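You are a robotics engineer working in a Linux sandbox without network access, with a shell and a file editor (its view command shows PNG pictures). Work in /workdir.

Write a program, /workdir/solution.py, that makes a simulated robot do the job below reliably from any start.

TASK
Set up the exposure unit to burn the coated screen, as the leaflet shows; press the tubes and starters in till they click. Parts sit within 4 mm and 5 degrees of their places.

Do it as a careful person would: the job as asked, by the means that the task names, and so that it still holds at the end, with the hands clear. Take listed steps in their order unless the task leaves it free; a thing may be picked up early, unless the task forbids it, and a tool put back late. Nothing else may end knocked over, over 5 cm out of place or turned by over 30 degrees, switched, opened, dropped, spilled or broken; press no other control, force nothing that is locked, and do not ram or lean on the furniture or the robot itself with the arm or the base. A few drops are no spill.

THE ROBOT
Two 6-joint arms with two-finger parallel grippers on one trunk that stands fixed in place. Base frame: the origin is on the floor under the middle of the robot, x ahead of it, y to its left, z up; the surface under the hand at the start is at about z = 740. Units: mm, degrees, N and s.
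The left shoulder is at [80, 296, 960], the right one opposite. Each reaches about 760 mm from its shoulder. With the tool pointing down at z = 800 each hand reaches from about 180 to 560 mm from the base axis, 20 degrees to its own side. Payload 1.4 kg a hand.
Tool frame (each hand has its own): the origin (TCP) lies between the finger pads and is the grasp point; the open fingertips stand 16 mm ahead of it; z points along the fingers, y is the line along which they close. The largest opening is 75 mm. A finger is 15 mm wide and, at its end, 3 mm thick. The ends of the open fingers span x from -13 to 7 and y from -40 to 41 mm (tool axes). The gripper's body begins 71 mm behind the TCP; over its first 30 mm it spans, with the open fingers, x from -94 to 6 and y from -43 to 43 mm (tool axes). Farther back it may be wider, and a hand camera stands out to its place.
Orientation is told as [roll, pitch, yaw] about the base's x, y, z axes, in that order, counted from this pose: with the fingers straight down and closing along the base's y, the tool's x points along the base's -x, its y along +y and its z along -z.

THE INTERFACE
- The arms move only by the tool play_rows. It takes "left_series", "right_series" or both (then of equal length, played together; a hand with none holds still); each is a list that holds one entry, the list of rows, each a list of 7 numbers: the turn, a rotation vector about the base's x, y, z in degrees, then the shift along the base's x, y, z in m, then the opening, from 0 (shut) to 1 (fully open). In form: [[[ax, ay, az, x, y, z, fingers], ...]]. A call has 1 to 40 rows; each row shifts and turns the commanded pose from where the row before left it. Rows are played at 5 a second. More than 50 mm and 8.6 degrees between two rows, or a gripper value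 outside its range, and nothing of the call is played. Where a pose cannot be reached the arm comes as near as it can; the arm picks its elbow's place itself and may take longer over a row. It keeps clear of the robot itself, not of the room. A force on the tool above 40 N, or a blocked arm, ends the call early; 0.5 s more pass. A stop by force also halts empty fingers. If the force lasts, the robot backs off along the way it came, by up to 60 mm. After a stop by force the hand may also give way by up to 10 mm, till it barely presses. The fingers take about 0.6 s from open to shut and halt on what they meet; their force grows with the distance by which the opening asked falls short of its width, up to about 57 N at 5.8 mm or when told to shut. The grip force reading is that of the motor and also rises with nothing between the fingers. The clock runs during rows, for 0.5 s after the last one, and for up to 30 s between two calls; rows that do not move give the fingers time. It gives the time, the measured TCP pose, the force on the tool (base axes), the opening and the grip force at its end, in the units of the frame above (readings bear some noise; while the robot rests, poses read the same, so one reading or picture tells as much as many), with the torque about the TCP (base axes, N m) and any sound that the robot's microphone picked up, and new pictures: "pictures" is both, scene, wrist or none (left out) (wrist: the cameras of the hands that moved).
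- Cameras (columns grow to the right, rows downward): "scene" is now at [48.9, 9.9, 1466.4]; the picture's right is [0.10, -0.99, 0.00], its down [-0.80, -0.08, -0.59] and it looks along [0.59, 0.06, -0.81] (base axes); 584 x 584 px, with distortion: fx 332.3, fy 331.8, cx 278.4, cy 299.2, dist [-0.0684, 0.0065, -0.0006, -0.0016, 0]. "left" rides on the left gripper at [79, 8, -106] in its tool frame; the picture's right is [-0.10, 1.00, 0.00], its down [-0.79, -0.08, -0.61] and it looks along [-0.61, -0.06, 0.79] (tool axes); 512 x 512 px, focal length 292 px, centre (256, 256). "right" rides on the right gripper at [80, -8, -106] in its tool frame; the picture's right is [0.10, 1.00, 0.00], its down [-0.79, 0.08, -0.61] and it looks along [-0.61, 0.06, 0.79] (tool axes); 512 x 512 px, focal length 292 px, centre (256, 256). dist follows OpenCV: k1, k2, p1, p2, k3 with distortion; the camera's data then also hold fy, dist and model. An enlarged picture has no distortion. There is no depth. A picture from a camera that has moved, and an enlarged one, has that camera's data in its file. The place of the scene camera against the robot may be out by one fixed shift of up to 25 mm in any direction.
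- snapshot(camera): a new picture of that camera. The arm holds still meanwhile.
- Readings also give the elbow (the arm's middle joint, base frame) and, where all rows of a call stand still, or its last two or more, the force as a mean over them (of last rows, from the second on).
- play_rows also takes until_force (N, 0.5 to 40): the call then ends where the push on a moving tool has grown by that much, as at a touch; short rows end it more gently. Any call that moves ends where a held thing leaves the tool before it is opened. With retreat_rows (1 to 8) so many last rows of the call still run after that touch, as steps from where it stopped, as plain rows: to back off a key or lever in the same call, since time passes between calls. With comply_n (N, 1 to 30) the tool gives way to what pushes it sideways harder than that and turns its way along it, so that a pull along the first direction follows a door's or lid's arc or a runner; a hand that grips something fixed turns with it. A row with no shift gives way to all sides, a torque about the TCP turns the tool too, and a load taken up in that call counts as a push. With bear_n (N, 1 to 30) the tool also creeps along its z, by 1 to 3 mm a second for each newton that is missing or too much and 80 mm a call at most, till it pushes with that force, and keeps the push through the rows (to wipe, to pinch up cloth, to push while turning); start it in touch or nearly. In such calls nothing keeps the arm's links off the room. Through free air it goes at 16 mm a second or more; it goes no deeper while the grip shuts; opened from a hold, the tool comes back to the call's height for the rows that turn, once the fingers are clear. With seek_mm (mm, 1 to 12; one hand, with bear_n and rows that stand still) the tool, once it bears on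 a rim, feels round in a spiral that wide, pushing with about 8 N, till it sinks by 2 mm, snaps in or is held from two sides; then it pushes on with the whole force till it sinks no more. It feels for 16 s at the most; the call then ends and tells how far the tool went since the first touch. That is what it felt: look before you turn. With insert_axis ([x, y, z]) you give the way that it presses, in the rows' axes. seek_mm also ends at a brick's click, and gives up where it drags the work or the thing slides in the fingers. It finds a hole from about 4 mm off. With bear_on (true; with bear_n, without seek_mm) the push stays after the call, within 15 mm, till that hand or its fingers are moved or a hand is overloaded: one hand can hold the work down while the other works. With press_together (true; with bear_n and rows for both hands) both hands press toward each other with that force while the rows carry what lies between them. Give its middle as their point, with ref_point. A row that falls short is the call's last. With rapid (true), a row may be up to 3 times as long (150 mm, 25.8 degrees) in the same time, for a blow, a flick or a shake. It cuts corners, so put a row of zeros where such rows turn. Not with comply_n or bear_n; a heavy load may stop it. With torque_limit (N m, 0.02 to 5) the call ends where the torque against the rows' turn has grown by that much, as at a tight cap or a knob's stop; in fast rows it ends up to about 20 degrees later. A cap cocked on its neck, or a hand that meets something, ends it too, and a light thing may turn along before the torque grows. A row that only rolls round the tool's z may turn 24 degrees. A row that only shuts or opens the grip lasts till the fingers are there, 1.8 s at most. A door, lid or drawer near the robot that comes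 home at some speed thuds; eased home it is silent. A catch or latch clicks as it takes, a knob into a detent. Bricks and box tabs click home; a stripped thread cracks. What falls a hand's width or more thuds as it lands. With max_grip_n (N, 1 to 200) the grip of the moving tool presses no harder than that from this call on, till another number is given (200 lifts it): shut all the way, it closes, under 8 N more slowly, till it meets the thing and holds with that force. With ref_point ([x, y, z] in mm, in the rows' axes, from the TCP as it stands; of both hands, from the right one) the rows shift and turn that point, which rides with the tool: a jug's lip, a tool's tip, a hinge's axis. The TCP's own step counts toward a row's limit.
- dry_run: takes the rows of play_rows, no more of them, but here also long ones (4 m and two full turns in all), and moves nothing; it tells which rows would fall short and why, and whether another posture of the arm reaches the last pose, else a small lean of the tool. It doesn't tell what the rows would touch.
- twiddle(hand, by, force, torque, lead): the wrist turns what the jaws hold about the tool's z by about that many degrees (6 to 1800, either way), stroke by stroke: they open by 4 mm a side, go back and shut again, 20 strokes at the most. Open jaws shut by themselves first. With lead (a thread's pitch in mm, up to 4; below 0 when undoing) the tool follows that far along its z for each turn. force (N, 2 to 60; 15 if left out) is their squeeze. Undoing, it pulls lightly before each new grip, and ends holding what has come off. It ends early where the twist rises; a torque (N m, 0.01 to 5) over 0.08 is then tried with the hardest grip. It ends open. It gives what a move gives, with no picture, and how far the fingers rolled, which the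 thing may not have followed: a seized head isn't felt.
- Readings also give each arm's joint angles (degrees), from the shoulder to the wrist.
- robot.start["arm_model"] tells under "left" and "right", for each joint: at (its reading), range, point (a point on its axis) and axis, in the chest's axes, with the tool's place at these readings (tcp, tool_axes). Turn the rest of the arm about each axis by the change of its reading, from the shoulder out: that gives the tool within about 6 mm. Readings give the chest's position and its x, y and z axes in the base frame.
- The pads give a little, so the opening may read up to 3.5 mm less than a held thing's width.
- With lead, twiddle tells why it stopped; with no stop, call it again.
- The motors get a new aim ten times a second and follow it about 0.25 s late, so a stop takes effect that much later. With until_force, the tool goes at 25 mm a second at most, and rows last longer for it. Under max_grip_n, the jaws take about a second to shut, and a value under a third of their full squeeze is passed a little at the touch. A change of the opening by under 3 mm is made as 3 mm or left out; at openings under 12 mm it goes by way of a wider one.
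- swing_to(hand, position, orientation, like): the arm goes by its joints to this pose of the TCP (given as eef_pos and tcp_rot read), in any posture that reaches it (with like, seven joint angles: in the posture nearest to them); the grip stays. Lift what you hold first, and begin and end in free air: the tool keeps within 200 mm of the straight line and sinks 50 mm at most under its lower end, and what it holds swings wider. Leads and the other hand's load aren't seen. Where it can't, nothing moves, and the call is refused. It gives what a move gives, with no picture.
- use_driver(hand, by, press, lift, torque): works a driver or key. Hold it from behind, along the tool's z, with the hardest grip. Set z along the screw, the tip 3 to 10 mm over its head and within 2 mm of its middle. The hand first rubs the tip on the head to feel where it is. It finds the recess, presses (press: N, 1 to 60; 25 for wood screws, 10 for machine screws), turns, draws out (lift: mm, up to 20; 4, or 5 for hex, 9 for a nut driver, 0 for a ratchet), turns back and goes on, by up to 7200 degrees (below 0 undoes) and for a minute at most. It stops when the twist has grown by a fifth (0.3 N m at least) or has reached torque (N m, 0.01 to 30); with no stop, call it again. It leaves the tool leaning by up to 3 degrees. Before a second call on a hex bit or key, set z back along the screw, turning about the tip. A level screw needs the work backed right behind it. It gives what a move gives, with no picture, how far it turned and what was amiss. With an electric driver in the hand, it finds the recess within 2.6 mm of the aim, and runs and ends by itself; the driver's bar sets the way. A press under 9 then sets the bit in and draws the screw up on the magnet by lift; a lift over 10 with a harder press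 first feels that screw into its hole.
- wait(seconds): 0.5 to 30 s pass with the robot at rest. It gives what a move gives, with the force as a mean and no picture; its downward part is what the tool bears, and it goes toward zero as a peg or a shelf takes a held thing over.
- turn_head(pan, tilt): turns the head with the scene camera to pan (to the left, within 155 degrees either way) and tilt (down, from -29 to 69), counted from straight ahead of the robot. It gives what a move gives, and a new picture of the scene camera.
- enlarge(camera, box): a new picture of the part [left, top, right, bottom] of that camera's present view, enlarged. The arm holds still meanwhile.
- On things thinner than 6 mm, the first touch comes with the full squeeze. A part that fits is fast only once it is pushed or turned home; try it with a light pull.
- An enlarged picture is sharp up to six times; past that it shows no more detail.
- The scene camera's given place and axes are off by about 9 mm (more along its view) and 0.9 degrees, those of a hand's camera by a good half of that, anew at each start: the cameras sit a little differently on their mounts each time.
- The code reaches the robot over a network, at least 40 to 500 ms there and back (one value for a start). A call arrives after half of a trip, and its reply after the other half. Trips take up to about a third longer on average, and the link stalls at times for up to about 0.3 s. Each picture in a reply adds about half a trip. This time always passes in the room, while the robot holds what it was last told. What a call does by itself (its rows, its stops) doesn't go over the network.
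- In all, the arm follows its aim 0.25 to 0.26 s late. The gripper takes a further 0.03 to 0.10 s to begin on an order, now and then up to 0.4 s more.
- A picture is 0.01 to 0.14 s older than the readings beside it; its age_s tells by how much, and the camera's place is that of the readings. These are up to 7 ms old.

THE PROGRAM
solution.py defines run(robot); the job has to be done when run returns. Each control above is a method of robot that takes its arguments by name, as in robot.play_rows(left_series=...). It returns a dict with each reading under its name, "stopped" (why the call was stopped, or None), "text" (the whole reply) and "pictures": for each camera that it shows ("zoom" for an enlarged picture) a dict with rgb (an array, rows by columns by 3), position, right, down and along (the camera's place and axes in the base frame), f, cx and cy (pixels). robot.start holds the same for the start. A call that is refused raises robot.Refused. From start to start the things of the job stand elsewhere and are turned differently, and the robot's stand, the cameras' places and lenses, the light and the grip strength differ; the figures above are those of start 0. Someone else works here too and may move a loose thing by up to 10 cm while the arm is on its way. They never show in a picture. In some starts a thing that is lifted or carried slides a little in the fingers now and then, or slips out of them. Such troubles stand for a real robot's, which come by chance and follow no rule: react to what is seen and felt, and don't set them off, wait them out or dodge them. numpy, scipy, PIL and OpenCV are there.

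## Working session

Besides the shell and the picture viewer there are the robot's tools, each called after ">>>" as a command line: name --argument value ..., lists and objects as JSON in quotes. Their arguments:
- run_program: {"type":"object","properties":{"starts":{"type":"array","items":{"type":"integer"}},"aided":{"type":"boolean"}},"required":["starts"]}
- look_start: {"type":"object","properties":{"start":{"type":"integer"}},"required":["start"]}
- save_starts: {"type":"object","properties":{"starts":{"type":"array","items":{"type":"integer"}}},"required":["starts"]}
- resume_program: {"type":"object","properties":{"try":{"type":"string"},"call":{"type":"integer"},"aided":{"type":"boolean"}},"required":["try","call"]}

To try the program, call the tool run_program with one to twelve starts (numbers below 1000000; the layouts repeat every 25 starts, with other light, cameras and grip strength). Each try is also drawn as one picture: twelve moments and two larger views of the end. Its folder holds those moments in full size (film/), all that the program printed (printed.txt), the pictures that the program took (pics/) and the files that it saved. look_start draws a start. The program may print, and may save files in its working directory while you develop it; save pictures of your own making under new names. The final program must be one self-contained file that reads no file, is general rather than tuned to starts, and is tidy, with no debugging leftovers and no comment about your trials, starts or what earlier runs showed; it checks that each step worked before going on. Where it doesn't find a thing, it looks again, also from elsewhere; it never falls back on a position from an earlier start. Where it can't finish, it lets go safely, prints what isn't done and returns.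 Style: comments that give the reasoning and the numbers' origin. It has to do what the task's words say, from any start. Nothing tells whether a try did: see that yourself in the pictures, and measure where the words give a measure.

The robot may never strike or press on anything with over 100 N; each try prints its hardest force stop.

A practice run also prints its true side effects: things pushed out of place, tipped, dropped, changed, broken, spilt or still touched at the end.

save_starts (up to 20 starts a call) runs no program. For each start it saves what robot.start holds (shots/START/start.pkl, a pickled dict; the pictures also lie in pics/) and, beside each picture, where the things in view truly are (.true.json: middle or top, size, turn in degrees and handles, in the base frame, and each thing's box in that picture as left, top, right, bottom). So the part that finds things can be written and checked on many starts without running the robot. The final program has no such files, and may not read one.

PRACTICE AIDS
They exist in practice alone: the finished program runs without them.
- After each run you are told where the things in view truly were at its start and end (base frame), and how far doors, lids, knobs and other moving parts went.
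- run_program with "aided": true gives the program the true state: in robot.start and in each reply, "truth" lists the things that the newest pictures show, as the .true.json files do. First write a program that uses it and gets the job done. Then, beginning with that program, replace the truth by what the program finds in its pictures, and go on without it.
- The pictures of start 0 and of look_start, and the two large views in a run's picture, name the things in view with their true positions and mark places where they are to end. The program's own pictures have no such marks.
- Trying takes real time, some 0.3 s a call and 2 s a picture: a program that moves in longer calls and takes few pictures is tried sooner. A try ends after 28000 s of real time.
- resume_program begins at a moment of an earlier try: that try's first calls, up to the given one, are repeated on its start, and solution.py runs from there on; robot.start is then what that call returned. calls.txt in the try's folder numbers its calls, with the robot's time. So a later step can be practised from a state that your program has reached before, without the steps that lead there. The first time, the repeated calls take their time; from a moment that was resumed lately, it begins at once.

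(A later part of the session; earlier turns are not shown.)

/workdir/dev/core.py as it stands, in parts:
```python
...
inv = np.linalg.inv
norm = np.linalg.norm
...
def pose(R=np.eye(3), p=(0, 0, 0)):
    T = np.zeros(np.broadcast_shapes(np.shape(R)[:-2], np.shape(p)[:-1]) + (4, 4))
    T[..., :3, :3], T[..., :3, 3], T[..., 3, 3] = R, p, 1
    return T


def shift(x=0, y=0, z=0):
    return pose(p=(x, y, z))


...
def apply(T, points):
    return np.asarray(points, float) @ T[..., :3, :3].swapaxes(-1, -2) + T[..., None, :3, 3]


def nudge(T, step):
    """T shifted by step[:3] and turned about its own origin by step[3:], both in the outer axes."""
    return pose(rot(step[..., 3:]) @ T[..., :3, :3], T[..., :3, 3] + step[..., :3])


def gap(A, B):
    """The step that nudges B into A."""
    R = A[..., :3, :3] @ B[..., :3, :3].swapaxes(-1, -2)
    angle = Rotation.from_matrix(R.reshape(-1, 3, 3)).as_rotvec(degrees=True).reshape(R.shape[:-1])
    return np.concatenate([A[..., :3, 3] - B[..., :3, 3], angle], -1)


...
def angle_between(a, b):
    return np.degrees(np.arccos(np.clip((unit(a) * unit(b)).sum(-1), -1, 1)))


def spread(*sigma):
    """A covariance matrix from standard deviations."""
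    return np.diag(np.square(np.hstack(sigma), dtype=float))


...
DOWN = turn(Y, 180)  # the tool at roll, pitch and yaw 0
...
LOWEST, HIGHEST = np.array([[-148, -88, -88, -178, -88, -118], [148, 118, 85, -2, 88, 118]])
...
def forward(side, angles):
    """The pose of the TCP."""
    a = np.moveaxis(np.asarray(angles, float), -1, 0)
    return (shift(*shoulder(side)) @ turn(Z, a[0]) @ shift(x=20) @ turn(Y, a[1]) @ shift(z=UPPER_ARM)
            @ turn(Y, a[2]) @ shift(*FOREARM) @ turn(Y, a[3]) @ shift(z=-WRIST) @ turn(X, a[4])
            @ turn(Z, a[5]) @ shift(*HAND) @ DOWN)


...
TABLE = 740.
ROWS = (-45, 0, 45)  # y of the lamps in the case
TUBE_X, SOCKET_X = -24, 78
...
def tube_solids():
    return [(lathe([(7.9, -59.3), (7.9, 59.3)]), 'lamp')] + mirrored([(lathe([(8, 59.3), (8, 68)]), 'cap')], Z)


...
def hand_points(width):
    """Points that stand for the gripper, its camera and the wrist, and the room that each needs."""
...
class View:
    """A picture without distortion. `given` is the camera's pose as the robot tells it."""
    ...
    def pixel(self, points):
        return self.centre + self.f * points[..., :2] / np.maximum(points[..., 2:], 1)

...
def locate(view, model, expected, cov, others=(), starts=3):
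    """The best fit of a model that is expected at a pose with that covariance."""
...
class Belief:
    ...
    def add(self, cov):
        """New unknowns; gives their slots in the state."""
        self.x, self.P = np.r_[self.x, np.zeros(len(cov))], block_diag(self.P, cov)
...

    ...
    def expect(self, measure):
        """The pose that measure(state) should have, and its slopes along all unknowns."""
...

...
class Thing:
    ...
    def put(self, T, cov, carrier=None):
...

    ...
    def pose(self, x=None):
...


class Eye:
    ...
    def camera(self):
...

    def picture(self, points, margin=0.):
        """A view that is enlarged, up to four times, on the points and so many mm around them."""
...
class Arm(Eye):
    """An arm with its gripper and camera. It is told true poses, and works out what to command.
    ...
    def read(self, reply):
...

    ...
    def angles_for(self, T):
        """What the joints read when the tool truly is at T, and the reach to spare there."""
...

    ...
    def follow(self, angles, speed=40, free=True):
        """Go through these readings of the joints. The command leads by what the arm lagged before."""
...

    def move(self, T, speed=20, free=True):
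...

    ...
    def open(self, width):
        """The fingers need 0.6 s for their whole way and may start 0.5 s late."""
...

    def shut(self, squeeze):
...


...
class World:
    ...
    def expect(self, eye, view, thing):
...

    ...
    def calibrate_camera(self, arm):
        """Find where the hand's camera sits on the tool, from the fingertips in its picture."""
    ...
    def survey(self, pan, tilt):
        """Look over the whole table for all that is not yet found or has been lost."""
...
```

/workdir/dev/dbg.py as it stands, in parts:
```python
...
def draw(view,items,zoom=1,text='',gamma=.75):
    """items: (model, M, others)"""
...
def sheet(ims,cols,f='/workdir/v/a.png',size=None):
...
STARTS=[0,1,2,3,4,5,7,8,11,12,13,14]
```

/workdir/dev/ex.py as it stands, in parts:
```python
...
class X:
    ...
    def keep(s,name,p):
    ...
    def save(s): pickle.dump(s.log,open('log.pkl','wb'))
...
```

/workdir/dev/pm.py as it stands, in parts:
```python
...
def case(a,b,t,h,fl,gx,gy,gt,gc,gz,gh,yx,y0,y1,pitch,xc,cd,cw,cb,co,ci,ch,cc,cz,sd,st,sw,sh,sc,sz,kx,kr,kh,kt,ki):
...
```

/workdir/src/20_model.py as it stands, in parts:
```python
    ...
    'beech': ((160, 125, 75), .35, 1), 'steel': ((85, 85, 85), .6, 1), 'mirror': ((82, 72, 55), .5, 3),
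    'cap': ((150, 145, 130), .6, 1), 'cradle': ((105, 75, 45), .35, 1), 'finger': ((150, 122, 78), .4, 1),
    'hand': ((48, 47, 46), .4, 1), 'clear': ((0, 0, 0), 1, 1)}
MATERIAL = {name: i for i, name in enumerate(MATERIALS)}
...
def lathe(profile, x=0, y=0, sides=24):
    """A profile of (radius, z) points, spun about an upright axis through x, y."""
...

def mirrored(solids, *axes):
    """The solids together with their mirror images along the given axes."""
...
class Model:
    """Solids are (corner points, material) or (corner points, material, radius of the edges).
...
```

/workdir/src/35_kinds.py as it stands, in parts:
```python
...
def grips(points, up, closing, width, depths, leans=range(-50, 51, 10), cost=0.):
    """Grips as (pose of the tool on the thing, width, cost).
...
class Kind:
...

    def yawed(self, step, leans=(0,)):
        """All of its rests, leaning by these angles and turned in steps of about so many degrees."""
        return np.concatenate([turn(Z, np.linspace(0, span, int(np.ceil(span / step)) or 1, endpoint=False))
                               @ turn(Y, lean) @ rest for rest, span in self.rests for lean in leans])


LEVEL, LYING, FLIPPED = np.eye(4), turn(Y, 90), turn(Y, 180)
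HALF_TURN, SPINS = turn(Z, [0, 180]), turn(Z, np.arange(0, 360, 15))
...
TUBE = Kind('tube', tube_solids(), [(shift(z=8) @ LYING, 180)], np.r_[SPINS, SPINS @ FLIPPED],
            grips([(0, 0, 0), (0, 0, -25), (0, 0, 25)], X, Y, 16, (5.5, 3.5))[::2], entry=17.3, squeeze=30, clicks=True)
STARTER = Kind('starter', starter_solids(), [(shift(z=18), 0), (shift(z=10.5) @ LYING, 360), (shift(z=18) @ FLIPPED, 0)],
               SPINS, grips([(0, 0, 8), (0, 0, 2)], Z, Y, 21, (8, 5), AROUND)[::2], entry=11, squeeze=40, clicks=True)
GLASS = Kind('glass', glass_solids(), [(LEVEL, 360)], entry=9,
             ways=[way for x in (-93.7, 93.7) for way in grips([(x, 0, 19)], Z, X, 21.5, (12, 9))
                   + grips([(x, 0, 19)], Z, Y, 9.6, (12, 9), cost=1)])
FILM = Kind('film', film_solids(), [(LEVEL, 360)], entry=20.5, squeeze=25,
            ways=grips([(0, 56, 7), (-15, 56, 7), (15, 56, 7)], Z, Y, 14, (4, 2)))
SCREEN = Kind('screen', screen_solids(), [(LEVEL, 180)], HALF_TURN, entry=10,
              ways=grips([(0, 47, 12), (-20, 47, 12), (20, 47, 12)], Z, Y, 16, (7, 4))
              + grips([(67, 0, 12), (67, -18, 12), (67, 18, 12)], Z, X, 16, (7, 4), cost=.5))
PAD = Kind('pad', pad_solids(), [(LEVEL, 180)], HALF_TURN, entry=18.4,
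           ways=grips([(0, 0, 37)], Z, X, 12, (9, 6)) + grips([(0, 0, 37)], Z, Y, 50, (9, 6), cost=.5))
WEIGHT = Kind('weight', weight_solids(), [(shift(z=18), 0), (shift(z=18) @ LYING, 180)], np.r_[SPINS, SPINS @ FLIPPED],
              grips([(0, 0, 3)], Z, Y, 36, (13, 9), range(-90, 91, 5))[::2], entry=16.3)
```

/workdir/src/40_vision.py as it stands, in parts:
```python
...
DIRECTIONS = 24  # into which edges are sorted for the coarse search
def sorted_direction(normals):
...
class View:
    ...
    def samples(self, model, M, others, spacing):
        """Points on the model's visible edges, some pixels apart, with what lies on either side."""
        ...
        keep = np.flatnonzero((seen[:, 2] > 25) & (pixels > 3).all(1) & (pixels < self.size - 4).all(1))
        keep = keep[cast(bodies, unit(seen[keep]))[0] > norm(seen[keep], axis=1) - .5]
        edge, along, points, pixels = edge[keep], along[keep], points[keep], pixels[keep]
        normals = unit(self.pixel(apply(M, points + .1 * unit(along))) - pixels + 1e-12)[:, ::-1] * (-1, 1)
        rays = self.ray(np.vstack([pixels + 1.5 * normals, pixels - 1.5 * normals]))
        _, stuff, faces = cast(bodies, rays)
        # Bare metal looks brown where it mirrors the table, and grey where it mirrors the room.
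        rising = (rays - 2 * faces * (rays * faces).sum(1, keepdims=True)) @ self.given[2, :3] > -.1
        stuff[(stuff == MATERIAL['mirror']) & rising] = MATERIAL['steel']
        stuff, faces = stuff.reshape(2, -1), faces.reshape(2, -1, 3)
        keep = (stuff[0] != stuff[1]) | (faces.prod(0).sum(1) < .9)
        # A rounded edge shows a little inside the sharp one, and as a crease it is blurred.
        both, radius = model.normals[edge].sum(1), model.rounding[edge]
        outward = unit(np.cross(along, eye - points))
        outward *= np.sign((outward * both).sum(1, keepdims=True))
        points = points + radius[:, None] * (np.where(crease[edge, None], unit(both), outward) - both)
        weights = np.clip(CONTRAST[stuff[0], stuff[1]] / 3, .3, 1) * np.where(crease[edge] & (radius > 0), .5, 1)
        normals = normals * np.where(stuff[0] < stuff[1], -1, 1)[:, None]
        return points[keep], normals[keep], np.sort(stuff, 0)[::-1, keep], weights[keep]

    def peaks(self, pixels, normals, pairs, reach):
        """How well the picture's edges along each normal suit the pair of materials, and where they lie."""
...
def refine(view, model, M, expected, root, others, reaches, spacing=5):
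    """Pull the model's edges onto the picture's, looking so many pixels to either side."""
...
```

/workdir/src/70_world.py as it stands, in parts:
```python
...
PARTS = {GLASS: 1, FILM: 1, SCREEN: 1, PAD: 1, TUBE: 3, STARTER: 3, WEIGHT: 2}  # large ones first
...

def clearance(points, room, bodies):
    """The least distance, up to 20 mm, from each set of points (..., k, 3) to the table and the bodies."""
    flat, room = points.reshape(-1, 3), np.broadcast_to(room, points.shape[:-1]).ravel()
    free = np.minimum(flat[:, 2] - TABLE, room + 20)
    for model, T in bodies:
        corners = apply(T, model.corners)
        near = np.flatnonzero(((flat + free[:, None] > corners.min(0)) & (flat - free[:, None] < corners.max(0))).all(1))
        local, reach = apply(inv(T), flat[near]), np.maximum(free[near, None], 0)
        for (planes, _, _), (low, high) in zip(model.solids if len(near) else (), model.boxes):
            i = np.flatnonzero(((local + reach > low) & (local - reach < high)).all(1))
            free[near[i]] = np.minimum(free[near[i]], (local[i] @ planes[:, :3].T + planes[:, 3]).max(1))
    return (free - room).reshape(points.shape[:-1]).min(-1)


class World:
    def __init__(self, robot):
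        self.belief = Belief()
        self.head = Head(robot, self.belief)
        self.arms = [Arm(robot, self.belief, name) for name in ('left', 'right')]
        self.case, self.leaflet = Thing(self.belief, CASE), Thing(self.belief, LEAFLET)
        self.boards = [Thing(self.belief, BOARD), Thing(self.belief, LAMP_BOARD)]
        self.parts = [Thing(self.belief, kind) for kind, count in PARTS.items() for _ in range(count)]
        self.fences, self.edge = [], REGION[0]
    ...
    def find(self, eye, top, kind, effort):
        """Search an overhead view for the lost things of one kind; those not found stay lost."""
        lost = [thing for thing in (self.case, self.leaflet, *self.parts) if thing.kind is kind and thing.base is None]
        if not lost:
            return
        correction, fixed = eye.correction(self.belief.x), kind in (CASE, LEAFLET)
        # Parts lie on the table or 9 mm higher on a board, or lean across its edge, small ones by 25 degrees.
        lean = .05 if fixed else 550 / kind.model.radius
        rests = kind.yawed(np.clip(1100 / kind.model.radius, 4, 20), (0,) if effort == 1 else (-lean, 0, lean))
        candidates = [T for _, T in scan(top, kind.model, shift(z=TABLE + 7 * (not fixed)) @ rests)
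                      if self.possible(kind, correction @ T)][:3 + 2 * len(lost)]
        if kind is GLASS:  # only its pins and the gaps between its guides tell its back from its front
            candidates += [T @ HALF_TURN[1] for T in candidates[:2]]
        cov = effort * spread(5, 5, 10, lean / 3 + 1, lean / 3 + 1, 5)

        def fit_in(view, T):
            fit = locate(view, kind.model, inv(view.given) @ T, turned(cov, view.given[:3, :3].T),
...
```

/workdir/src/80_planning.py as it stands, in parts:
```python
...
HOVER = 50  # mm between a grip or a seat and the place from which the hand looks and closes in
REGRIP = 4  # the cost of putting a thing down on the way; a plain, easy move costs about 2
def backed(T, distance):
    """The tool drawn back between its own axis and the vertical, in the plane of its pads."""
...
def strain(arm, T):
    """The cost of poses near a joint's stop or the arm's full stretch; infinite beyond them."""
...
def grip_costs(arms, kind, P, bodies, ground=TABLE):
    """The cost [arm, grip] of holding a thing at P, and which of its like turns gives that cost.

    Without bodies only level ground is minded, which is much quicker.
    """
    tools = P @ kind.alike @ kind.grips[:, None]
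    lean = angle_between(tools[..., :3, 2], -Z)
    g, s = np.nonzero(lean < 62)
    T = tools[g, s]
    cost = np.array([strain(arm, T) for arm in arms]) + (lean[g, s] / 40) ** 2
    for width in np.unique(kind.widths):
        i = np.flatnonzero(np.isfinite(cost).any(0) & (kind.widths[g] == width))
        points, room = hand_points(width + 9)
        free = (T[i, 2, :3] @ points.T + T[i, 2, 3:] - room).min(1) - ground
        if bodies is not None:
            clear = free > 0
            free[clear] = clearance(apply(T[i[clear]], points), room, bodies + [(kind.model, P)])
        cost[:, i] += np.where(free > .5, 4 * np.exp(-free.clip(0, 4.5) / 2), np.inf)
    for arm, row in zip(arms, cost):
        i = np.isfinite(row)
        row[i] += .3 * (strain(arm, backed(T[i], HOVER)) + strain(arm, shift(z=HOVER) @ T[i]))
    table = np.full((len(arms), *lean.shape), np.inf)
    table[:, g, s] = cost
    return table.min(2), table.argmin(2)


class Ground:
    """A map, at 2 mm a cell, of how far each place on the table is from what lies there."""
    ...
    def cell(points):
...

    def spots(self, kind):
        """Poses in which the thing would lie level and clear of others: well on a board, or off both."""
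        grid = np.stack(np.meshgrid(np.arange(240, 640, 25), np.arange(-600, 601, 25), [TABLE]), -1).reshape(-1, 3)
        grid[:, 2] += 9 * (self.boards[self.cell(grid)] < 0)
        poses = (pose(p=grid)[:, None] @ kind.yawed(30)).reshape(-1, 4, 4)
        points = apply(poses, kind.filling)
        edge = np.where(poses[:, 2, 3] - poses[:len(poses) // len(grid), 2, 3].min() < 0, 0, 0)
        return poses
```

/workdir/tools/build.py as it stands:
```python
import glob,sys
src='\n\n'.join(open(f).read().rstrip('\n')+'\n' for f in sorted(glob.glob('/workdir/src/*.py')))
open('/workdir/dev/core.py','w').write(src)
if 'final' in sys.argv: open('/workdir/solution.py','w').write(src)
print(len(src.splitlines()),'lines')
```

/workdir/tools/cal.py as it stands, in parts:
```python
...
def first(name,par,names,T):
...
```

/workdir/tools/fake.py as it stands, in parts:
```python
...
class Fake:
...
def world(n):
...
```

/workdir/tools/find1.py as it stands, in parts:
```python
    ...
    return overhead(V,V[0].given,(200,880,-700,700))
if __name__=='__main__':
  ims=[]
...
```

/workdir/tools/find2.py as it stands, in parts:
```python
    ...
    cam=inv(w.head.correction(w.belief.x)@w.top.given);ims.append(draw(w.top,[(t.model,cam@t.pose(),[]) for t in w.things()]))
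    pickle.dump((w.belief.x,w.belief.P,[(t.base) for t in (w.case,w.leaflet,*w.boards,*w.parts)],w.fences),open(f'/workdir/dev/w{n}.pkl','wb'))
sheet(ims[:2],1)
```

```bash
cd /workdir && python - <<'E'
s=open('src/80_planning.py').read()
i=s.index("    def spots(self, kind):")
s=s[:i]+'''    def spots(self, kind, rests):
        """Poses in which a thing would lie level and clear of others: well on a board, or off both."""
        grid = np.stack(np.meshgrid(np.arange(240, 640, 20), np.arange(-560, 561, 20), TABLE), -1).reshape(-1, 3)
        inside = -self.boards[self.cell(grid)]
        poses = pose(p=grid + np.outer(inside > 0, 9 * Z))[:, None] @ rests
        cells = self.cell(apply(poses, kind.filling[kind.filling[:, 2] == kind.filling[0, 2]]
                                if len(kind.rests) == 1 else kind.filling))
        level = (inside[:, None] > 30) | (self.boards[cells].min(-1) > 15)
        return poses[level & (self.free[cells].min(-1) > 20)]


class Leg:
    """One move of a thing: the arm, the tool's pose on the thing, and where the thing goes."""

    def __init__(self, arm, hold, width, target, last, cost):
        self.arm, self.hold, self.width, self.target, self.last, self.cost = arm, hold, width, target, last, cost


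def plan(world, thing, goal):
    """The first leg of the cheapest way to the goal, by way of up to two places on the table."""
    kind, bodies = thing.kind, world.bodies(thing)
    places, costs, turns = [], [], []

    def weigh(P, bodies):
        cost, turn = grip_costs(world.arms, kind, P, bodies, apply(P, kind.model.corners)[:, 2].min())
        return np.float32(cost + kind.costs / 2).ravel(), turn.ravel()

    places = [thing.pose(), goal]
    costs, turns = (list(column) for column in zip(*(weigh(P, bodies) for P in places)))
    route, total = [], (costs[0] + costs[1]).min()
    if total > REGRIP + 3 and np.isfinite(costs[0]).any() and np.isfinite(costs[1]).any():
        ground, random = Ground(world, thing), np.random.default_rng(0)
        for rest in kind.rests:
            for P in random.permutation(ground.spots(kind, yawed([rest], 30)))[:240 // len(kind.rests)]:
                for column, entry in zip((places, costs, turns), (P, *weigh(P, None))):
                    column.append(entry)
        costs, checked = np.array(costs), {0, 1}
        legs = np.array([(costs + row).min(1) for row in costs]) + REGRIP * (1 - np.eye(len(costs)))
        while True:  # check the places on the best route against all bodies, until it has no unchecked ones
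            totals = legs[0][:, None] + np.where(np.eye(len(legs)), 0, legs) + legs[1] - REGRIP
            totals[:2], totals[:, :2] = np.inf, np.inf
            stops = np.unravel_index(totals.argmin(), totals.shape)
            if totals[stops] >= total:
                break
            if checked.issuperset(stops):
                route, total = stops, totals[stops]
                break
            for k in set(stops) - checked:
                checked.add(k)
                costs[k], turns[k] = weigh(places[k], bodies)
                legs[k] = legs[:, k] = (costs + costs[k]).min(1) + REGRIP
    if not np.isfinite(total):
        return None
    stop = route[0] if len(route) else 1
    best = (costs[0] + costs[stop]).argmin()
    arm, grip = divmod(best, len(kind.grips))
    before, after = (kind.alike[turns[k][best]] for k in (0, stop))
    return Leg(world.arms[arm], before @ kind.grips[grip], kind.widths[grip], places[stop] @ after @ inv(before),
               stop == 1, total)


def travel(world, arm, angles):
    """Move an arm by its joints, raised on the way as far as is needed to keep 20 mm off everything."""
    points, room = hand_points(round(arm.opening if arm.held is None else arm.width))
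    if arm.held is not None:
        load = apply(inv(arm.pose()) @ arm.held.pose(), arm.held.kind.filling)
        points, room = np.r_[points, load], np.r_[room, .02 * norm(load, axis=1)]
    bodies, paths = world.bodies(arm.held), []
    for rise in (0, 4, 8, 13, 20, 30, 45):  # degrees of the upper arm, some 8 mm each; the wrist keeps the hand's pitch
        lift = np.array([0, -rise, 0, rise, 0, 0])
        corners = np.array([arm.angles, *np.clip([arm.angles + lift, angles + lift], LOWEST + 2, HIGHEST - 2), angles])
        path = np.vstack([np.linspace(a, b, int((np.abs(b - a) / (3, 3, 3, 5, 5, 7)).max()) + 2)[1:]
                          for a, b in zip(corners, corners[1:]) if rise or a is not b])
        free = clearance(apply(arm.pose(angles=np.r_[[arm.angles], path]), points), room, bodies)
        paths.append((min(free[1:].min() - min(free[0], free[-1]) + 1, 0), -rise, path))
        if paths[-1][0] == 0:
            break
    arm.follow(max(paths, key=lambda entry: entry[:2])[2])
'''
open('src/80_planning.py','w').write(s)
def sub(f,a,b):
    s=open(f).read();assert a in s,(f,a);open(f,'w').write(s.replace(a,b,1))
s=open('src/35_kinds.py').read()
i=s.index("    def yawed(");j=s.index("LEVEL, LYING")
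s=s[:i].rstrip()+'''
        low, high = self.model.corners.min(0), self.model.corners.max(0)
        axes = [np.linspace(a, b, int((b - a) / 22) + 2) for a, b in zip(low, high)]
        self.filling = np.stack(np.meshgrid(*axes), -1).reshape(-1, 3)  # points all through its box


def yawed(rests, step, leans=(0,)):
    """The rests, leaning by these angles and turned in steps of about so many degrees."""
    return np.concatenate([turn(Z, np.linspace(0, span, int(np.ceil(span / step)) or 1, endpoint=False))
                           @ turn(Y, lean) @ rest for rest, span in rests for lean in leans])


'''+s[j:]
open('src/35_kinds.py','w').write(s)
sub('src/70_world.py',"kind.yawed(np.clip","yawed(kind.rests, np.clip")
sub('src/80_planning.py',"""apply(poses, kind.filling[kind.filling[:, 2] == kind.filling[0, 2]]
                                if len(kind.rests) == 1 else kind.filling))""","apply(poses, kind.filling))")
sub('src/80_planning.py',"    places, costs, turns = [], [], []\n","")
sub('src/80_planning.py',"""
                          for a, b in zip(corners, corners[1:]) if rise or a is not b])""","""
                          for a, b in zip(corners, corners[1:]) if (a != b).any()] + [angles])""")
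E
python tools/build.py
cat > tools/plan1.py <<'E'
from fake import *
def load(n):
    r=Fake(n);w=World(r);x,P,bases,w.fences=pickle.load(open(f'/workdir/dev/w{n}.pkl','rb'));w.belief.x,w.belief.P=x,P
    for t,b in zip((w.case,w.leaflet,*w.boards,*w.parts),bases): t.base=b
    w.edge=np.mean([b.pose()[0,3] for b in w.boards])-215
    return w
def seats(w):
    P={k:[p for p in w.parts if p.kind is k] for k in PARTS}
    S=[(t,shift(TUBE_X,y,28)@LYING) for t,y in zip(P[TUBE],ROWS)]+[(t,shift(SOCKET_X,y,28)) for t,y in zip(P[STARTER],ROWS)]
    S+=[(P[GLASS][0],shift(z=56)),(P[FILM][0],shift(0,12,60)),(P[SCREEN][0],shift(0,-2,60.6)),(P[PAD][0],shift(0,-2,62.2))]
    return S+[(t,shift(x,-2,103.9)) for t,x in zip(P[WEIGHT],(-37,37))]
if __name__=='__main__':
  for n in map(int,sys.argv[1:]):
    w=load(n);o=[];t0=time.time()
    for t,S in seats(w):
        goal=w.case.pose()@S;s=t.kind.name[:3]
        for k in range(4):
            leg=plan(w,t,goal)
            if leg is None:
                s+=' NONE(%s)'%''.join('ps'[i] for i,P in enumerate((t.pose(),goal)) if not np.isfinite(grip_costs(w.arms,t.kind,P,w.bodies(t))[0]).any());break
            s+=' %s%.1f[%.0f,%.0f]'%(leg.arm.name[0],leg.cost,angle_between((t.pose()@leg.hold)[:3,2],-Z),angle_between((leg.target@leg.hold)[:3,2],-Z))
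            t.put(leg.target,spread([1]*6))
            if leg.last: break
        t.put(goal,spread([1]*6));o.append(s)
    print(n,'%.0fs'%(time.time()-t0),' | '.join(o))
E
cd tools; (python plan1.py 0 1 2 3 4 5 > /tmp/a.txt 2>&1 & python plan1.py 7 8 11 12 13 14 > /tmp/b.txt 2>&1; wait; cat /tmp/a.txt /tmp/b.txt)
```

```text
1241 lines
Still running in the background as job /tmp/bash_jobs.1000/b9e27866eb13 (pid 2598).
```

```bash
cat /tmp/a.txt /tmp/b.txt; ps aux | grep plan1 | head -3; kill -- -$(cat /tmp/bash_jobs.1000/b9e27866eb13/pid); cd /workdir/tools; timeout -s INT 60 python -u -m cProfile -s tottime plan1.py 0 2>&1 | head -40
```

```text
agent     2631  0.0  0.0   4320  2652 ?        S    22:27   0:00 grep plan1
         3680320 function calls (3665265 primitive calls) in 59.922 seconds

   Ordered by: internal time

   ncalls  tottime  percall  cumtime  percall filename:lineno(function)
       89   27.764    0.312   53.590    0.602 core.py:936(clearance)
    32933   25.064    0.001   25.064    0.001 {method 'reduce' of 'numpy.ufunc' objects}
     4854    0.895    0.000    1.066    0.000 core.py:102(inverse)
     4176    0.831    0.000    0.840    0.000 core.py:44(apply)
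      809    0.750    0.001   58.893    0.073 core.py:1121(grip_costs)
   126220    0.461    0.000    1.058    0.000 core.py:30(pose)
    64752    0.374    0.000    0.435    0.000 core.py:24(rot)
     9560    0.337    0.000    0.337    0.000 {method 'nonzero' of 'numpy.ndarray' objects}
     9700    0.215    0.000    1.819    0.000 core.py:94(forward)
     4850    0.155    0.000    3.691    0.001 core.py:1114(strain)
     5164    0.144    0.000    0.289    0.000 core.py:48(nudge)
   317192    0.141    0.000    0.199    0.000 fromnumeric.py:2118(shape)
   126266    0.135    0.000    0.148    0.000 _stride_tricks_impl.py:413(_broadcast_shape)
   126246    0.121    0.000    0.334    0.000 _stride_tricks_impl.py:433(broadcast_shapes)
      737    0.099    0.000    0.099    0.000 {method 'read' of '_io.BufferedReader' objects}
    58224    0.091    0.000    0.091    0.000 {method 'outer' of 'numpy.ufunc' objects}
    65/62    0.089    0.001    0.101    0.002 {built-in method _imp.create_dynamic}
    58224    0.081    0.000    1.012    0.000 core.py:40(turn)
     9745    0.079    0.000    0.183    0.000 _linalg.py:2623(norm)
     1597    0.074    0.000    0.130    0.000 _linalg.py:557(inv)
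     6277    0.073    0.000    0.101    0.000 _index_tricks_impl.py:344(__getitem__)
   257416    0.068    0.000    0.068    0.000 {built-in method numpy.empty}
   146916    0.067    0.000    0.067    0.000 {built-in method numpy.asarray}
    26137    0.067    0.000    0.067    0.000 _methods.py:98(_clip)
    27612    0.060    0.000    0.090    0.000 numeric.py:1420(normalize_axis_tuple)
     4850    0.054    0.000    3.342    0.001 core.py:863(angles_for)
   126400    0.050    0.000    0.050    0.000 {built-in method numpy.zeros}
     4982    0.049    0.000    0.055    0.000 shape_base.py:380(stack)
     8751    0.049    0.000    0.454    0.000 numeric.py:680(flatnonzero)
   129934    0.047    0.000    0.047    0.000 {method 'reshape' of 'numpy.ndarray' objects}
     4850    0.045    0.000    1.864    0.000 core.py:852(drift)
     4862    0.045    0.000    0.200    0.000 core.py:20(unit)
      372    0.045    0.000    0.045    0.000 {built-in method marshal.loads}
     1616    0.043    0.000    0.125    0.000 core.py:1108(backed)
      815    0.040    0.000    0.259    0.000 core.py:64(angle_between)
```

```bash
cd /workdir && python - <<'E'
s=open('src/70_world.py').read()
i=s.index("def clearance(");j=s.index("class World")
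s=s[:i]+'''def near_box(points, reach, low, high):
    """Which of the points (3, n) are within their reach of a box."""
    i = np.flatnonzero(points[2] - reach < high[2])
    for k in range(3):
        i = i[np.abs(points[k, i] - (low[k] + high[k]) / 2) < reach[i] + (high[k] - low[k]) / 2]
    return i


def clearance(points, room, bodies, limit=20):
    """The least distance, up to the limit, from each set of points (..., k, 3) to the table and the bodies."""
    flat, room = np.ascontiguousarray(points.reshape(-1, 3).T), np.broadcast_to(room, points.shape[:-1]).ravel()
    free = np.minimum(flat[2] - TABLE, room + limit)
    low, high = flat.min(1, initial=1e4) - 70, flat.max(1, initial=-1e4) + 70
    for model, T in bodies:
        corners = apply(T, model.corners)
        if (corners.max(0) > low).all() and (corners.min(0) < high).all():
            near = near_box(flat, free.clip(0), corners.min(0), corners.max(0))
            local, nearest = T[:3, :3].T @ (flat[:, near] - T[:3, 3:]), free[near]
            for (planes, _, _), box in zip(model.solids if len(near) else (), model.boxes):
                i = near_box(local, nearest.clip(0), *box)
                nearest[i] = np.minimum(nearest[i], (planes[:, :3] @ local[:, i] + planes[:, 3:]).max(0))
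            free[near] = nearest
    return (free - room).reshape(points.shape[:-1]).min(-1)


'''+s[j:]
open('src/70_world.py','w').write(s)
def sub(f,a,b):
    s=open(f).read();assert a in s,(f,a);open(f,'w').write(s.replace(a,b,1))
sub('src/80_planning.py',"room, bodies + [(kind.model, P)])","room, bodies + [(kind.model, P)], 4.5)")
E
python tools/build.py; cd tools; timeout -s INT 100 python -u -m cProfile -s tottime plan1.py 0 2>&1 | head -16
```

```text
1252 lines
0 21s tub NONE(p) | tub NONE(p) | tub NONE(p) | sta r16.0[6,15] l10.2[50,40] l1.0[5,5] | sta r11.2[35,55] l1.0[5,5] | sta r15.8[4,0] l10.1[45,45] l1.1[5,5] | gla l2.1[10,10] | fil NONE(p) | scr l1.7[10,10] | pad r4.6[33,40] | wei l1.8[20,20] | wei l1.3[5,5]
         6026947 function calls (6011896 primitive calls) in 22.074 seconds

   Ordered by: internal time

   ncalls  tottime  percall  cumtime  percall filename:lineno(function)
    16796    5.344    0.000    6.065    0.000 core.py:936(near_box)
      251    2.966    0.012   10.889    0.043 core.py:944(clearance)
     1447    1.805    0.001   21.139    0.015 core.py:1132(grip_costs)
     8686    1.602    0.000    1.901    0.000 core.py:102(inverse)
    63056    1.368    0.000    1.368    0.000 {method 'reduce' of 'numpy.ufunc' objects}
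     6398    1.033    0.000    1.043    0.000 core.py:44(apply)
    63562    0.967    0.000    0.967    0.000 _methods.py:98(_clip)
   224868    0.759    0.000    1.794    0.000 core.py:30(pose)
   114854    0.660    0.000    0.767    0.000 core.py:24(rot)
    19694    0.644    0.000    0.644    0.000 {method 'nonzero' of 'numpy.ndarray' objects}
```

```bash
cd /workdir/tools && cat > g4.py <<'E'
from fake import *
ims=[]
for n in (0,11,12):
  r=Fake(n);k=0
  for e in r.L:
    if e['name'] in('z_tube','h_tube') and e['truth']['tilt']==9 or (n==0 and e['name']=='z_tube' and len(ims)<1):
        v=View(e['pic']);t=e['truth'];T=shift(*t['centre'])@turn(Z,t['yaw'])@LYING;M=inv(v.given)@T
        f=locate(v,TUBE.model,M,spread([15]*3,[4]*3),(),8);print(e['name'],f.score,(v.given@f.M)[:3,3]-t['centre'])
        im=np.pad(draw(v,[(TUBE.model,f.M,[])],zoom=3,gamma=1),((200,200),(200,200),(0,0)))
        for z in(-64,64):
            c=np.int32(3*v.pixel(apply(f.M,[(0,0,z)])[0])).clip(0,3*len(v.rgb))+200;ims.append(im[c[1]-140:c[1]+140,c[0]-140:c[0]+140].copy())
sheet(ims[:15],5)
E
python g4.py
```

```text
z_tube 0.8037792609257921 [  1.45 -13.17  -3.76]
z_tube 0.872142452436176 [ -0.99 -11.91   3.03]
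h_tube 0.9443740683745299 [ 1.89  5.85 -1.7 ]
z_tube 0.8216865036749823 [  4.54  -7.85 -29.08]
h_tube 0.9252928756904636 [ 6.01 -3.44 -7.65]
z_tube 0.8484471284237206 [  6.85 -14.49 -11.24]
h_tube 0.8836902448760495 [-5.12 -4.44 -2.55]
```

View /workdir/v/a.png

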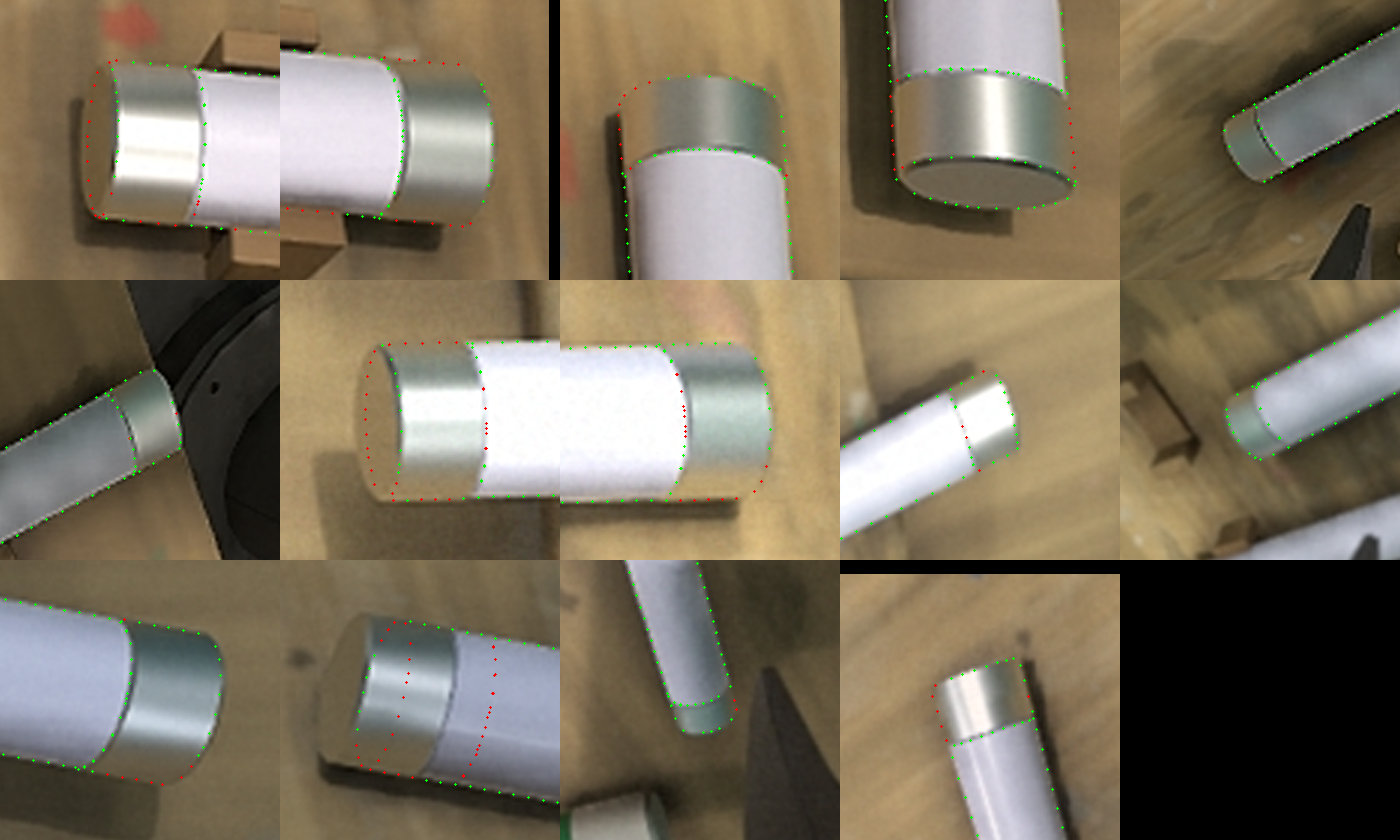

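```bash
cd /workdir && python - <<'E'
def sub(f,a,b):
    s=open(f).read();assert a in s,(f,a);open(f,'w').write(s.replace(a,b,1))
sub('src/40_vision.py',"""        stuff[(stuff == MATERIAL['mirror']) & rising] = MATERIAL['steel']
""","""        for brown, grey in (('mirror', 'steel'), ('cap', 'chrome')):
            stuff[(stuff == MATERIAL[brown]) & rising] = MATERIAL[grey]
""")
sub('src/20_model.py',"'cap': ((150, 145, 130), .6, 1),","'cap': ((135, 112, 75), .4, 2), 'chrome': ((130, 135, 125), .7, 1),\n   ")
sub('src/40_vision.py',"""        normals = normals * np.where(stuff[0] < stuff[1], -1, 1)[:, None]
""","""        # Long edges of one direction must not outvote the few that fix a tube's place along itself.
        direction = sorted_direction(normals) % (DIRECTIONS // 2)
        weights *= np.minimum(1, .2 * keep.sum() / np.bincount(direction, keep)[direction].clip(1))
        normals = normals * np.where(stuff[0] < stuff[1], -1, 1)[:, None]
""")
E
python tools/build.py; cd tools; cat > g5.py <<'E'
from fake import *
D=[]
for n in STARTS:
  r=Fake(n)
  for e in r.L:
    if e['name'] in('z_tube','h_tube'):
        v=View(e['pic']);t=e['truth'];T=shift(*t['centre'])@turn(Z,t['yaw'])@LYING;M=inv(v.given)@T
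        f=locate(v,TUBE.model,M,spread([10]*3,[2]*3),(),4)
        if f.score<.7: print(n,e['name'],f.score);continue
        D.append((e['name'],v,f.M))
def mk(r,l,rc=8,L=68): return Model([(lathe([(r,-l),(r,l)]),'lamp')]+mirrored([(lathe([(rc,l),(rc,L)]),'cap')],Z))
for r,l in ((7.9,59.3),(7.7,59.3),(7.5,59.3),(7.7,59.0),(7.7,59.6),(7.7,60)):
    m=mk(r,l);o=[]
    for name,v,M in D:
        f=refine(v,m,M,M,np.diag([10,10,10,2,2,2.]),(),(5,4,3),3)
        P,nn,pairs,w=v.samples(m,f.M,(),3);u=v.pixel(apply(f.M,P));s,pl=v.peaks(u,nn,pairs,4);like=s*np.exp(-.5*(pl/2)**2);b=like.argmax(1);i=np.arange(len(P));d=pl[i,b];ok=like[i,b]>.3
        def res(sel,dirs):
            g=((v.pixel(apply(f.M,P+.1*dirs))-u)*nn).sum(1)/.1;sel=sel&ok
            return (g[sel]*d[sel]).sum()/((g[sel]**2).sum()+1e-9)
        rad=P*(1,1,0)/8;ax=np.sign(P[:,2:])*Z;z=np.abs(P[:,2])
        o.append((name=='h_tube',f.score,res(z<55,rad),res(np.abs(z-l)<.01,ax),res(z>67.99,ax),res((z>l+.1)&(z<67.9),rad)))
    o=np.array(o);print(r,l,*[np.median(o[o[:,0]==k,1:],0).round(3) for k in (0,1)],len(o))
E
python g5.py
```

```text
1257 lines
7.9 59.3 [ 0.84 -0.11  0.04  0.07 -0.11] [ 0.89 -0.12 -0.09  0.09 -0.22] 72
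7.7 59.3 [ 0.88  0.    0.04 -0.02 -0.18] [ 0.89  0.04 -0.07  0.04 -0.27] 72
7.5 59.3 [ 0.81  0.16  0.07 -0.07 -0.24] [ 0.88  0.22 -0.06 -0.02 -0.3 ] 72
7.7 59.0 [ 0.84 -0.    0.17 -0.14 -0.18] [ 0.89  0.04  0.09 -0.1  -0.26] 72
7.7 59.6 [ 0.87  0.01 -0.06  0.09 -0.17] [ 0.88  0.04 -0.22  0.1  -0.26] 72
7.7 60 [ 0.82  0.01 -0.19  0.16 -0.17] [ 0.85  0.06 -0.37  0.1  -0.24] 72
```

```bash
cd /workdir && python - <<'E'
def sub(f,a,b):
    s=open(f).read();assert a in s,(f,a);open(f,'w').write(s.replace(a,b,1))
sub('src/30_shapes.py',"[(7.9, -59.3), (7.9, 59.3)]), 'lamp')] + mirrored([(lathe([(8, 59.3), (8, 68)])","[(7.72, -59.3), (7.72, 59.3)]), 'lamp')] + mirrored([(lathe([(7.9, 59.3), (7.9, 68)])")
sub('src/80_planning.py',"    places = [thing.pose(), goal]\n","""    sunk = clearance(apply(thing.pose(), kind.model.corners), 0, [(board.model, board.pose()) for board in world.boards], 0)
    places = [shift(z=-sunk) @ thing.pose(), goal]  # seen from afar, it may seem to lie a little in the ground
""")
open('src/80_planning.py','a').write('''

def outlooks(world, arm, point, distance):
    """Joint angles from which the hand's camera sees a point that far ahead of the TCP, easiest first."""
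    T = (shift(*point) @ turn(Z, np.arange(0, 360, 20))[:, None] @ turn(Y, np.arange(-60, 31, 15)) @ DOWN
         @ shift(z=-distance)).reshape(-1, 4, 4)
    points, room = hand_points(75)
    cost = strain(arm, T) + (angle_between(T[:, :3, 2], -Z) / 60) ** 2
    cost[clearance(apply(T, points), room, world.bodies(), 40) < 35] = np.inf
    return [arm.angles_for(T[k])[0] for k in np.argsort(cost) if np.isfinite(cost[k])]
''')
E
cat > src/90_job.py <<'E'
# ------------------------------------------------------------------------------------------------
# The job.
# ------------------------------------------------------------------------------------------------

class Job:
    def __init__(self, robot):
        self.robot, self.world = robot, World(robot)
        self.pan = robot.start['head pan, tilt'][0]

    def park(self, *arms):
        """Raise arms out of the scene camera's view and of each other's way."""
        for arm in arms:
            travel(self.world, arm, np.array([12. * arm.side, -15, -20, -10, 0, 0]))

    def prepare(self):
        world = self.world
        for arm in world.arms:
            world.calibrate_camera(arm)
        self.park(*world.arms)
        world.survey(self.pan, 58)
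        for arm in world.arms:
            views = outlooks(world, arm, apply(world.case.pose(), [(0, 0, 30)])[0], 150)
            for angles in views[:1] + sorted(views[:12], key=lambda a: -abs(a[5] - views[0][5]))[:1]:
                travel(world, arm, angles)
                world.look(arm, world.case)
            world.calibrate_camera(arm)
            self.park(arm)
E
python tools/build.py
cat > dev/trace.py <<'E'
"""debug hooks: logs to log.txt, overlays to ov/"""
from dbg import *
import core,os,builtins
LOG=open('log.txt','w',buffering=1);os.makedirs('ov',exist_ok=True)
def log(*a): builtins.print(*a,file=LOG)
N=[0];last={}
_loc=core.locate
def loc(view,model,M,cov,others=(),starts=3):
    f=_loc(view,model,M,cov,others,starts);last.setdefault('fits',[]).append((view,model,M,f,others));return f
core.locate=loc
def sd(th):
    _,S=th.belief.expect(th.pose);return np.sqrt(np.diag(S@th.belief.P@S.T))
_look=World.look
def look(w,eye,thing,*a,**k):
    last['fits']=[];before=thing.pose();r=_look(w,eye,thing,*a,**k);N[0]+=1
    if last['fits']:
        view,model,M,f,others=max(last['fits'],key=lambda e:e[3].score)
        log(f'  look{N[0]}',eye.name,thing.kind.name,r,'sc',[round(float(e[3].score),2) for e in last['fits']],'n',f.count,'innov',turn6(gap(f.M,M),eye.camera()),'moved',gap(thing.pose(),before).round(1))
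        Image.fromarray(draw(view,[(model,f.M,others)],text=f'{N[0]} {thing.kind.name} {f.score:.2f}')).save(f'ov/{N[0]:03d}.jpg',quality=88)
    return r
def turn6(g,T): return np.r_[T[:3,:3]@g[:3],T[:3,:3]@g[3:]].round(1)
World.look=look
_cal=World.calibrate_camera
def cal(w,arm):
    last['fits']=[];r=_cal(w,arm);log('  fingers',arm.name,round(last['fits'][0][3].score,2),w.belief.x[arm.mount]);return r
World.calibrate_camera=cal
_send=Arm.send;CALLS=[0]
def send(arm,commands,*a,**k):
    r=_send(arm,commands,*a,**k);t=r['text'];snd=[l for l in t.splitlines() if any(x in l.lower() for x in('sound','click','thud','crack','heard'))]
    log('   ',arm.name[0],'t%.0f'%r['t'],'n',len(commands),'at',arm.reading[:3,3].round(1),'lag',gap(arm.command,arm.reading).round(1),'F',arm.force.round(0),'w',arm.width,r['stopped'] or '',*snd,k or '')
    return r
Arm.send=send
NAMES=dict(glass='plate',film='positive')
def truth(robot,kind,near):
    r=robot.snapshot(camera='scene');C=[t for t in r.get('truth',[]) if t['name'].endswith(NAMES.get(kind.name,kind.name))]
    return min(C,key=lambda t:norm(np.array(t['centre'])-near)) if C else None
def snap(robot,cam,name,w=None,point=None,size=80):
    if point is None: im=robot.snapshot(camera=cam)['pictures'][cam]['rgb']
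    else: im=w.head.picture(np.array([point]),size).rgb
    N[0]+=1;Image.fromarray((255*(im/255.)**.75).astype(np.uint8)).save(f'ov/{N[0]:03d}.jpg',quality=88);log('  pic',N[0],name)
E
cat > solution.py <<'E'
import sys
sys.path.insert(0,'/workdir/dev')
from trace import *
def run(robot):
    j=Job(robot);w=j.world;j.prepare()
    for a in w.arms: log(a.name,w.belief.x[a.zeros],w.belief.x[a.offset])
    tubes=[p for p in w.parts if p.kind is TUBE]
    for k,(t,y) in enumerate(zip(tubes,ROWS)):
        S=shift(TUBE_X,y,28)@LYING
        leg=plan(w,t,w.case.pose()@S);arm=leg.arm;log('LEG',arm.name,leg.last,leg.cost)
        if not leg.last: continue
        S=inv(w.case.pose())@leg.target
        j.park(*[a for a in w.arms if a is not arm])
        arm.open(30);travel(w,arm,arm.angles_for(backed(t.pose()@leg.hold,HOVER))[0]);w.look(arm,t)
        for d in (25,12,12,0,0):
            T=backed(t.pose()@leg.hold,d);arm.move(T);log('miss',gap(T,arm.pose()).round(1))
            if d: w.look(arm,t)
        arm.shut(30);t.put(t.pose(),spread(1,1,1,2,2,2),arm);arm.held=t
        arm.move(shift(z=HOVER)@arm.pose());w.look(arm,t)
        def goal(h): return w.case.pose()@shift(z=h)@S@inv(t.pose())@arm.pose()
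        travel(w,arm,arm.angles_for(goal(HOVER))[0]);w.look(arm,t);w.look(arm,w.case)
        for h in (30,21,21,21):
            arm.move(goal(h));w.look(arm,w.case);log('miss',gap(goal(h),arm.pose()).round(1))
        w.look(arm,t)
        for h in (16,12,9,6,3,0,-3,-6,-9,-12):
            r=arm.send([nudge(forward(arm.side,arm.angles_for(goal(h))[0]),arm.lag)],15);log('h',h,'miss',gap(goal(0),arm.pose()).round(1))
            if h in(16,): log(r['text'])
            if r['stopped'] or 'click' in r['text']: log(r['text']);break
        w.look(arm,w.case);w.look(arm,t);log('rel',gap(inv(w.case.pose())@t.pose(),S))
        arm.command=arm.reading;arm.send([arm.reading]) if 0 else None
        arm.open(24);arm.held=None;t.put(t.pose(),spread(2,2,2,2,2,2),w.case)
        arm.move(backed(arm.pose(),HOVER));w.look(arm,w.case);w.look(arm,t);log('rel',gap(inv(w.case.pose())@t.pose(),S))
    j.park(*w.arms)
E
mv dev/trace.py dev/hooks.py; sed -i 's/from trace/from hooks/' solution.py; sed -i '/arm.command=arm.reading;/d' solution.py
```

```text
1297 lines
```

>>> run_program --starts '[0]'

```text
start 0: the program ran to its end; ended at 198 s after 170 calls; force stops 0; side effects: none; picture: runs/009_start0/film.png
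truly, at the start (base frame, mm): exposure case middle [482.0, 80.0, 772.0], turned -161.0 degrees; glass plate middle [542.0, 378.0, 764.0], turned -81.0 degrees; film positive middle [558.0, -153.0, 755.0], turned -71.0 degrees; coated screen middle [361.0, 467.0, 759.0], turned -94.0 degrees; pressure pad middle [647.0, -349.0, 771.0], turned -160.0 degrees; steel weight middle [377.0, 355.0, 767.0], turned 18.0 degrees; steel weight middle [309.0, 309.0, 767.0], turned -22.0 degrees; lamp tube middle [324.0, -205.0, 761.0], turned -89.0 degrees; lamp starter middle [303.0, -395.0, 759.0], turned -23.0 degrees; lamp tube middle [372.0, -204.0, 761.0], turned -89.0 degrees; lamp starter middle [403.0, -432.0, 755.0], turned -117.0 degrees; lamp tube middle [328.0, -304.0, 757.0], turned 176.0 degrees; lamp starter middle [488.0, -304.0, 759.0], turned -102.0 degrees; lamp board middle [465.0, -268.0, 750.0], turned -89.0 degrees; glass board middle [457.0, 415.0, 744.0], turned -94.0 degrees; folded teal t-shirt middle [505.0, -679.0, 792.0], turned -90.0 degrees
truly, at the end (base frame, mm): exposure case middle [482.0, 80.0, 772.0], turned -161.0 degrees; glass plate middle [542.0, 378.0, 764.0], turned -81.0 degrees; film positive middle [557.0, -153.0, 755.0], turned -71.0 degrees; coated screen middle [361.0, 467.0, 759.0], turned -94.0 degrees; pressure pad middle [646.0, -349.0, 771.0], turned -160.0 degrees; steel weight middle [377.0, 355.0, 767.0], turned 18.0 degrees; steel weight middle [309.0, 309.0, 767.0], turned -22.0 degrees; lamp tube middle [489.0, 129.0, 768.0], turned 19.0 degrees; lamp starter middle [302.0, -395.0, 759.0], turned -25.0 degrees; lamp tube middle [503.0, 87.0, 768.0], turned -161.0 degrees; lamp starter middle [402.0, -432.0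, 755.0], turned -117.0 degrees; lamp tube middle [327.0, -304.0, 757.0], turned 176.0 degrees; lamp starter middle [488.0, -304.0, 759.0], turned -102.0 degrees
```

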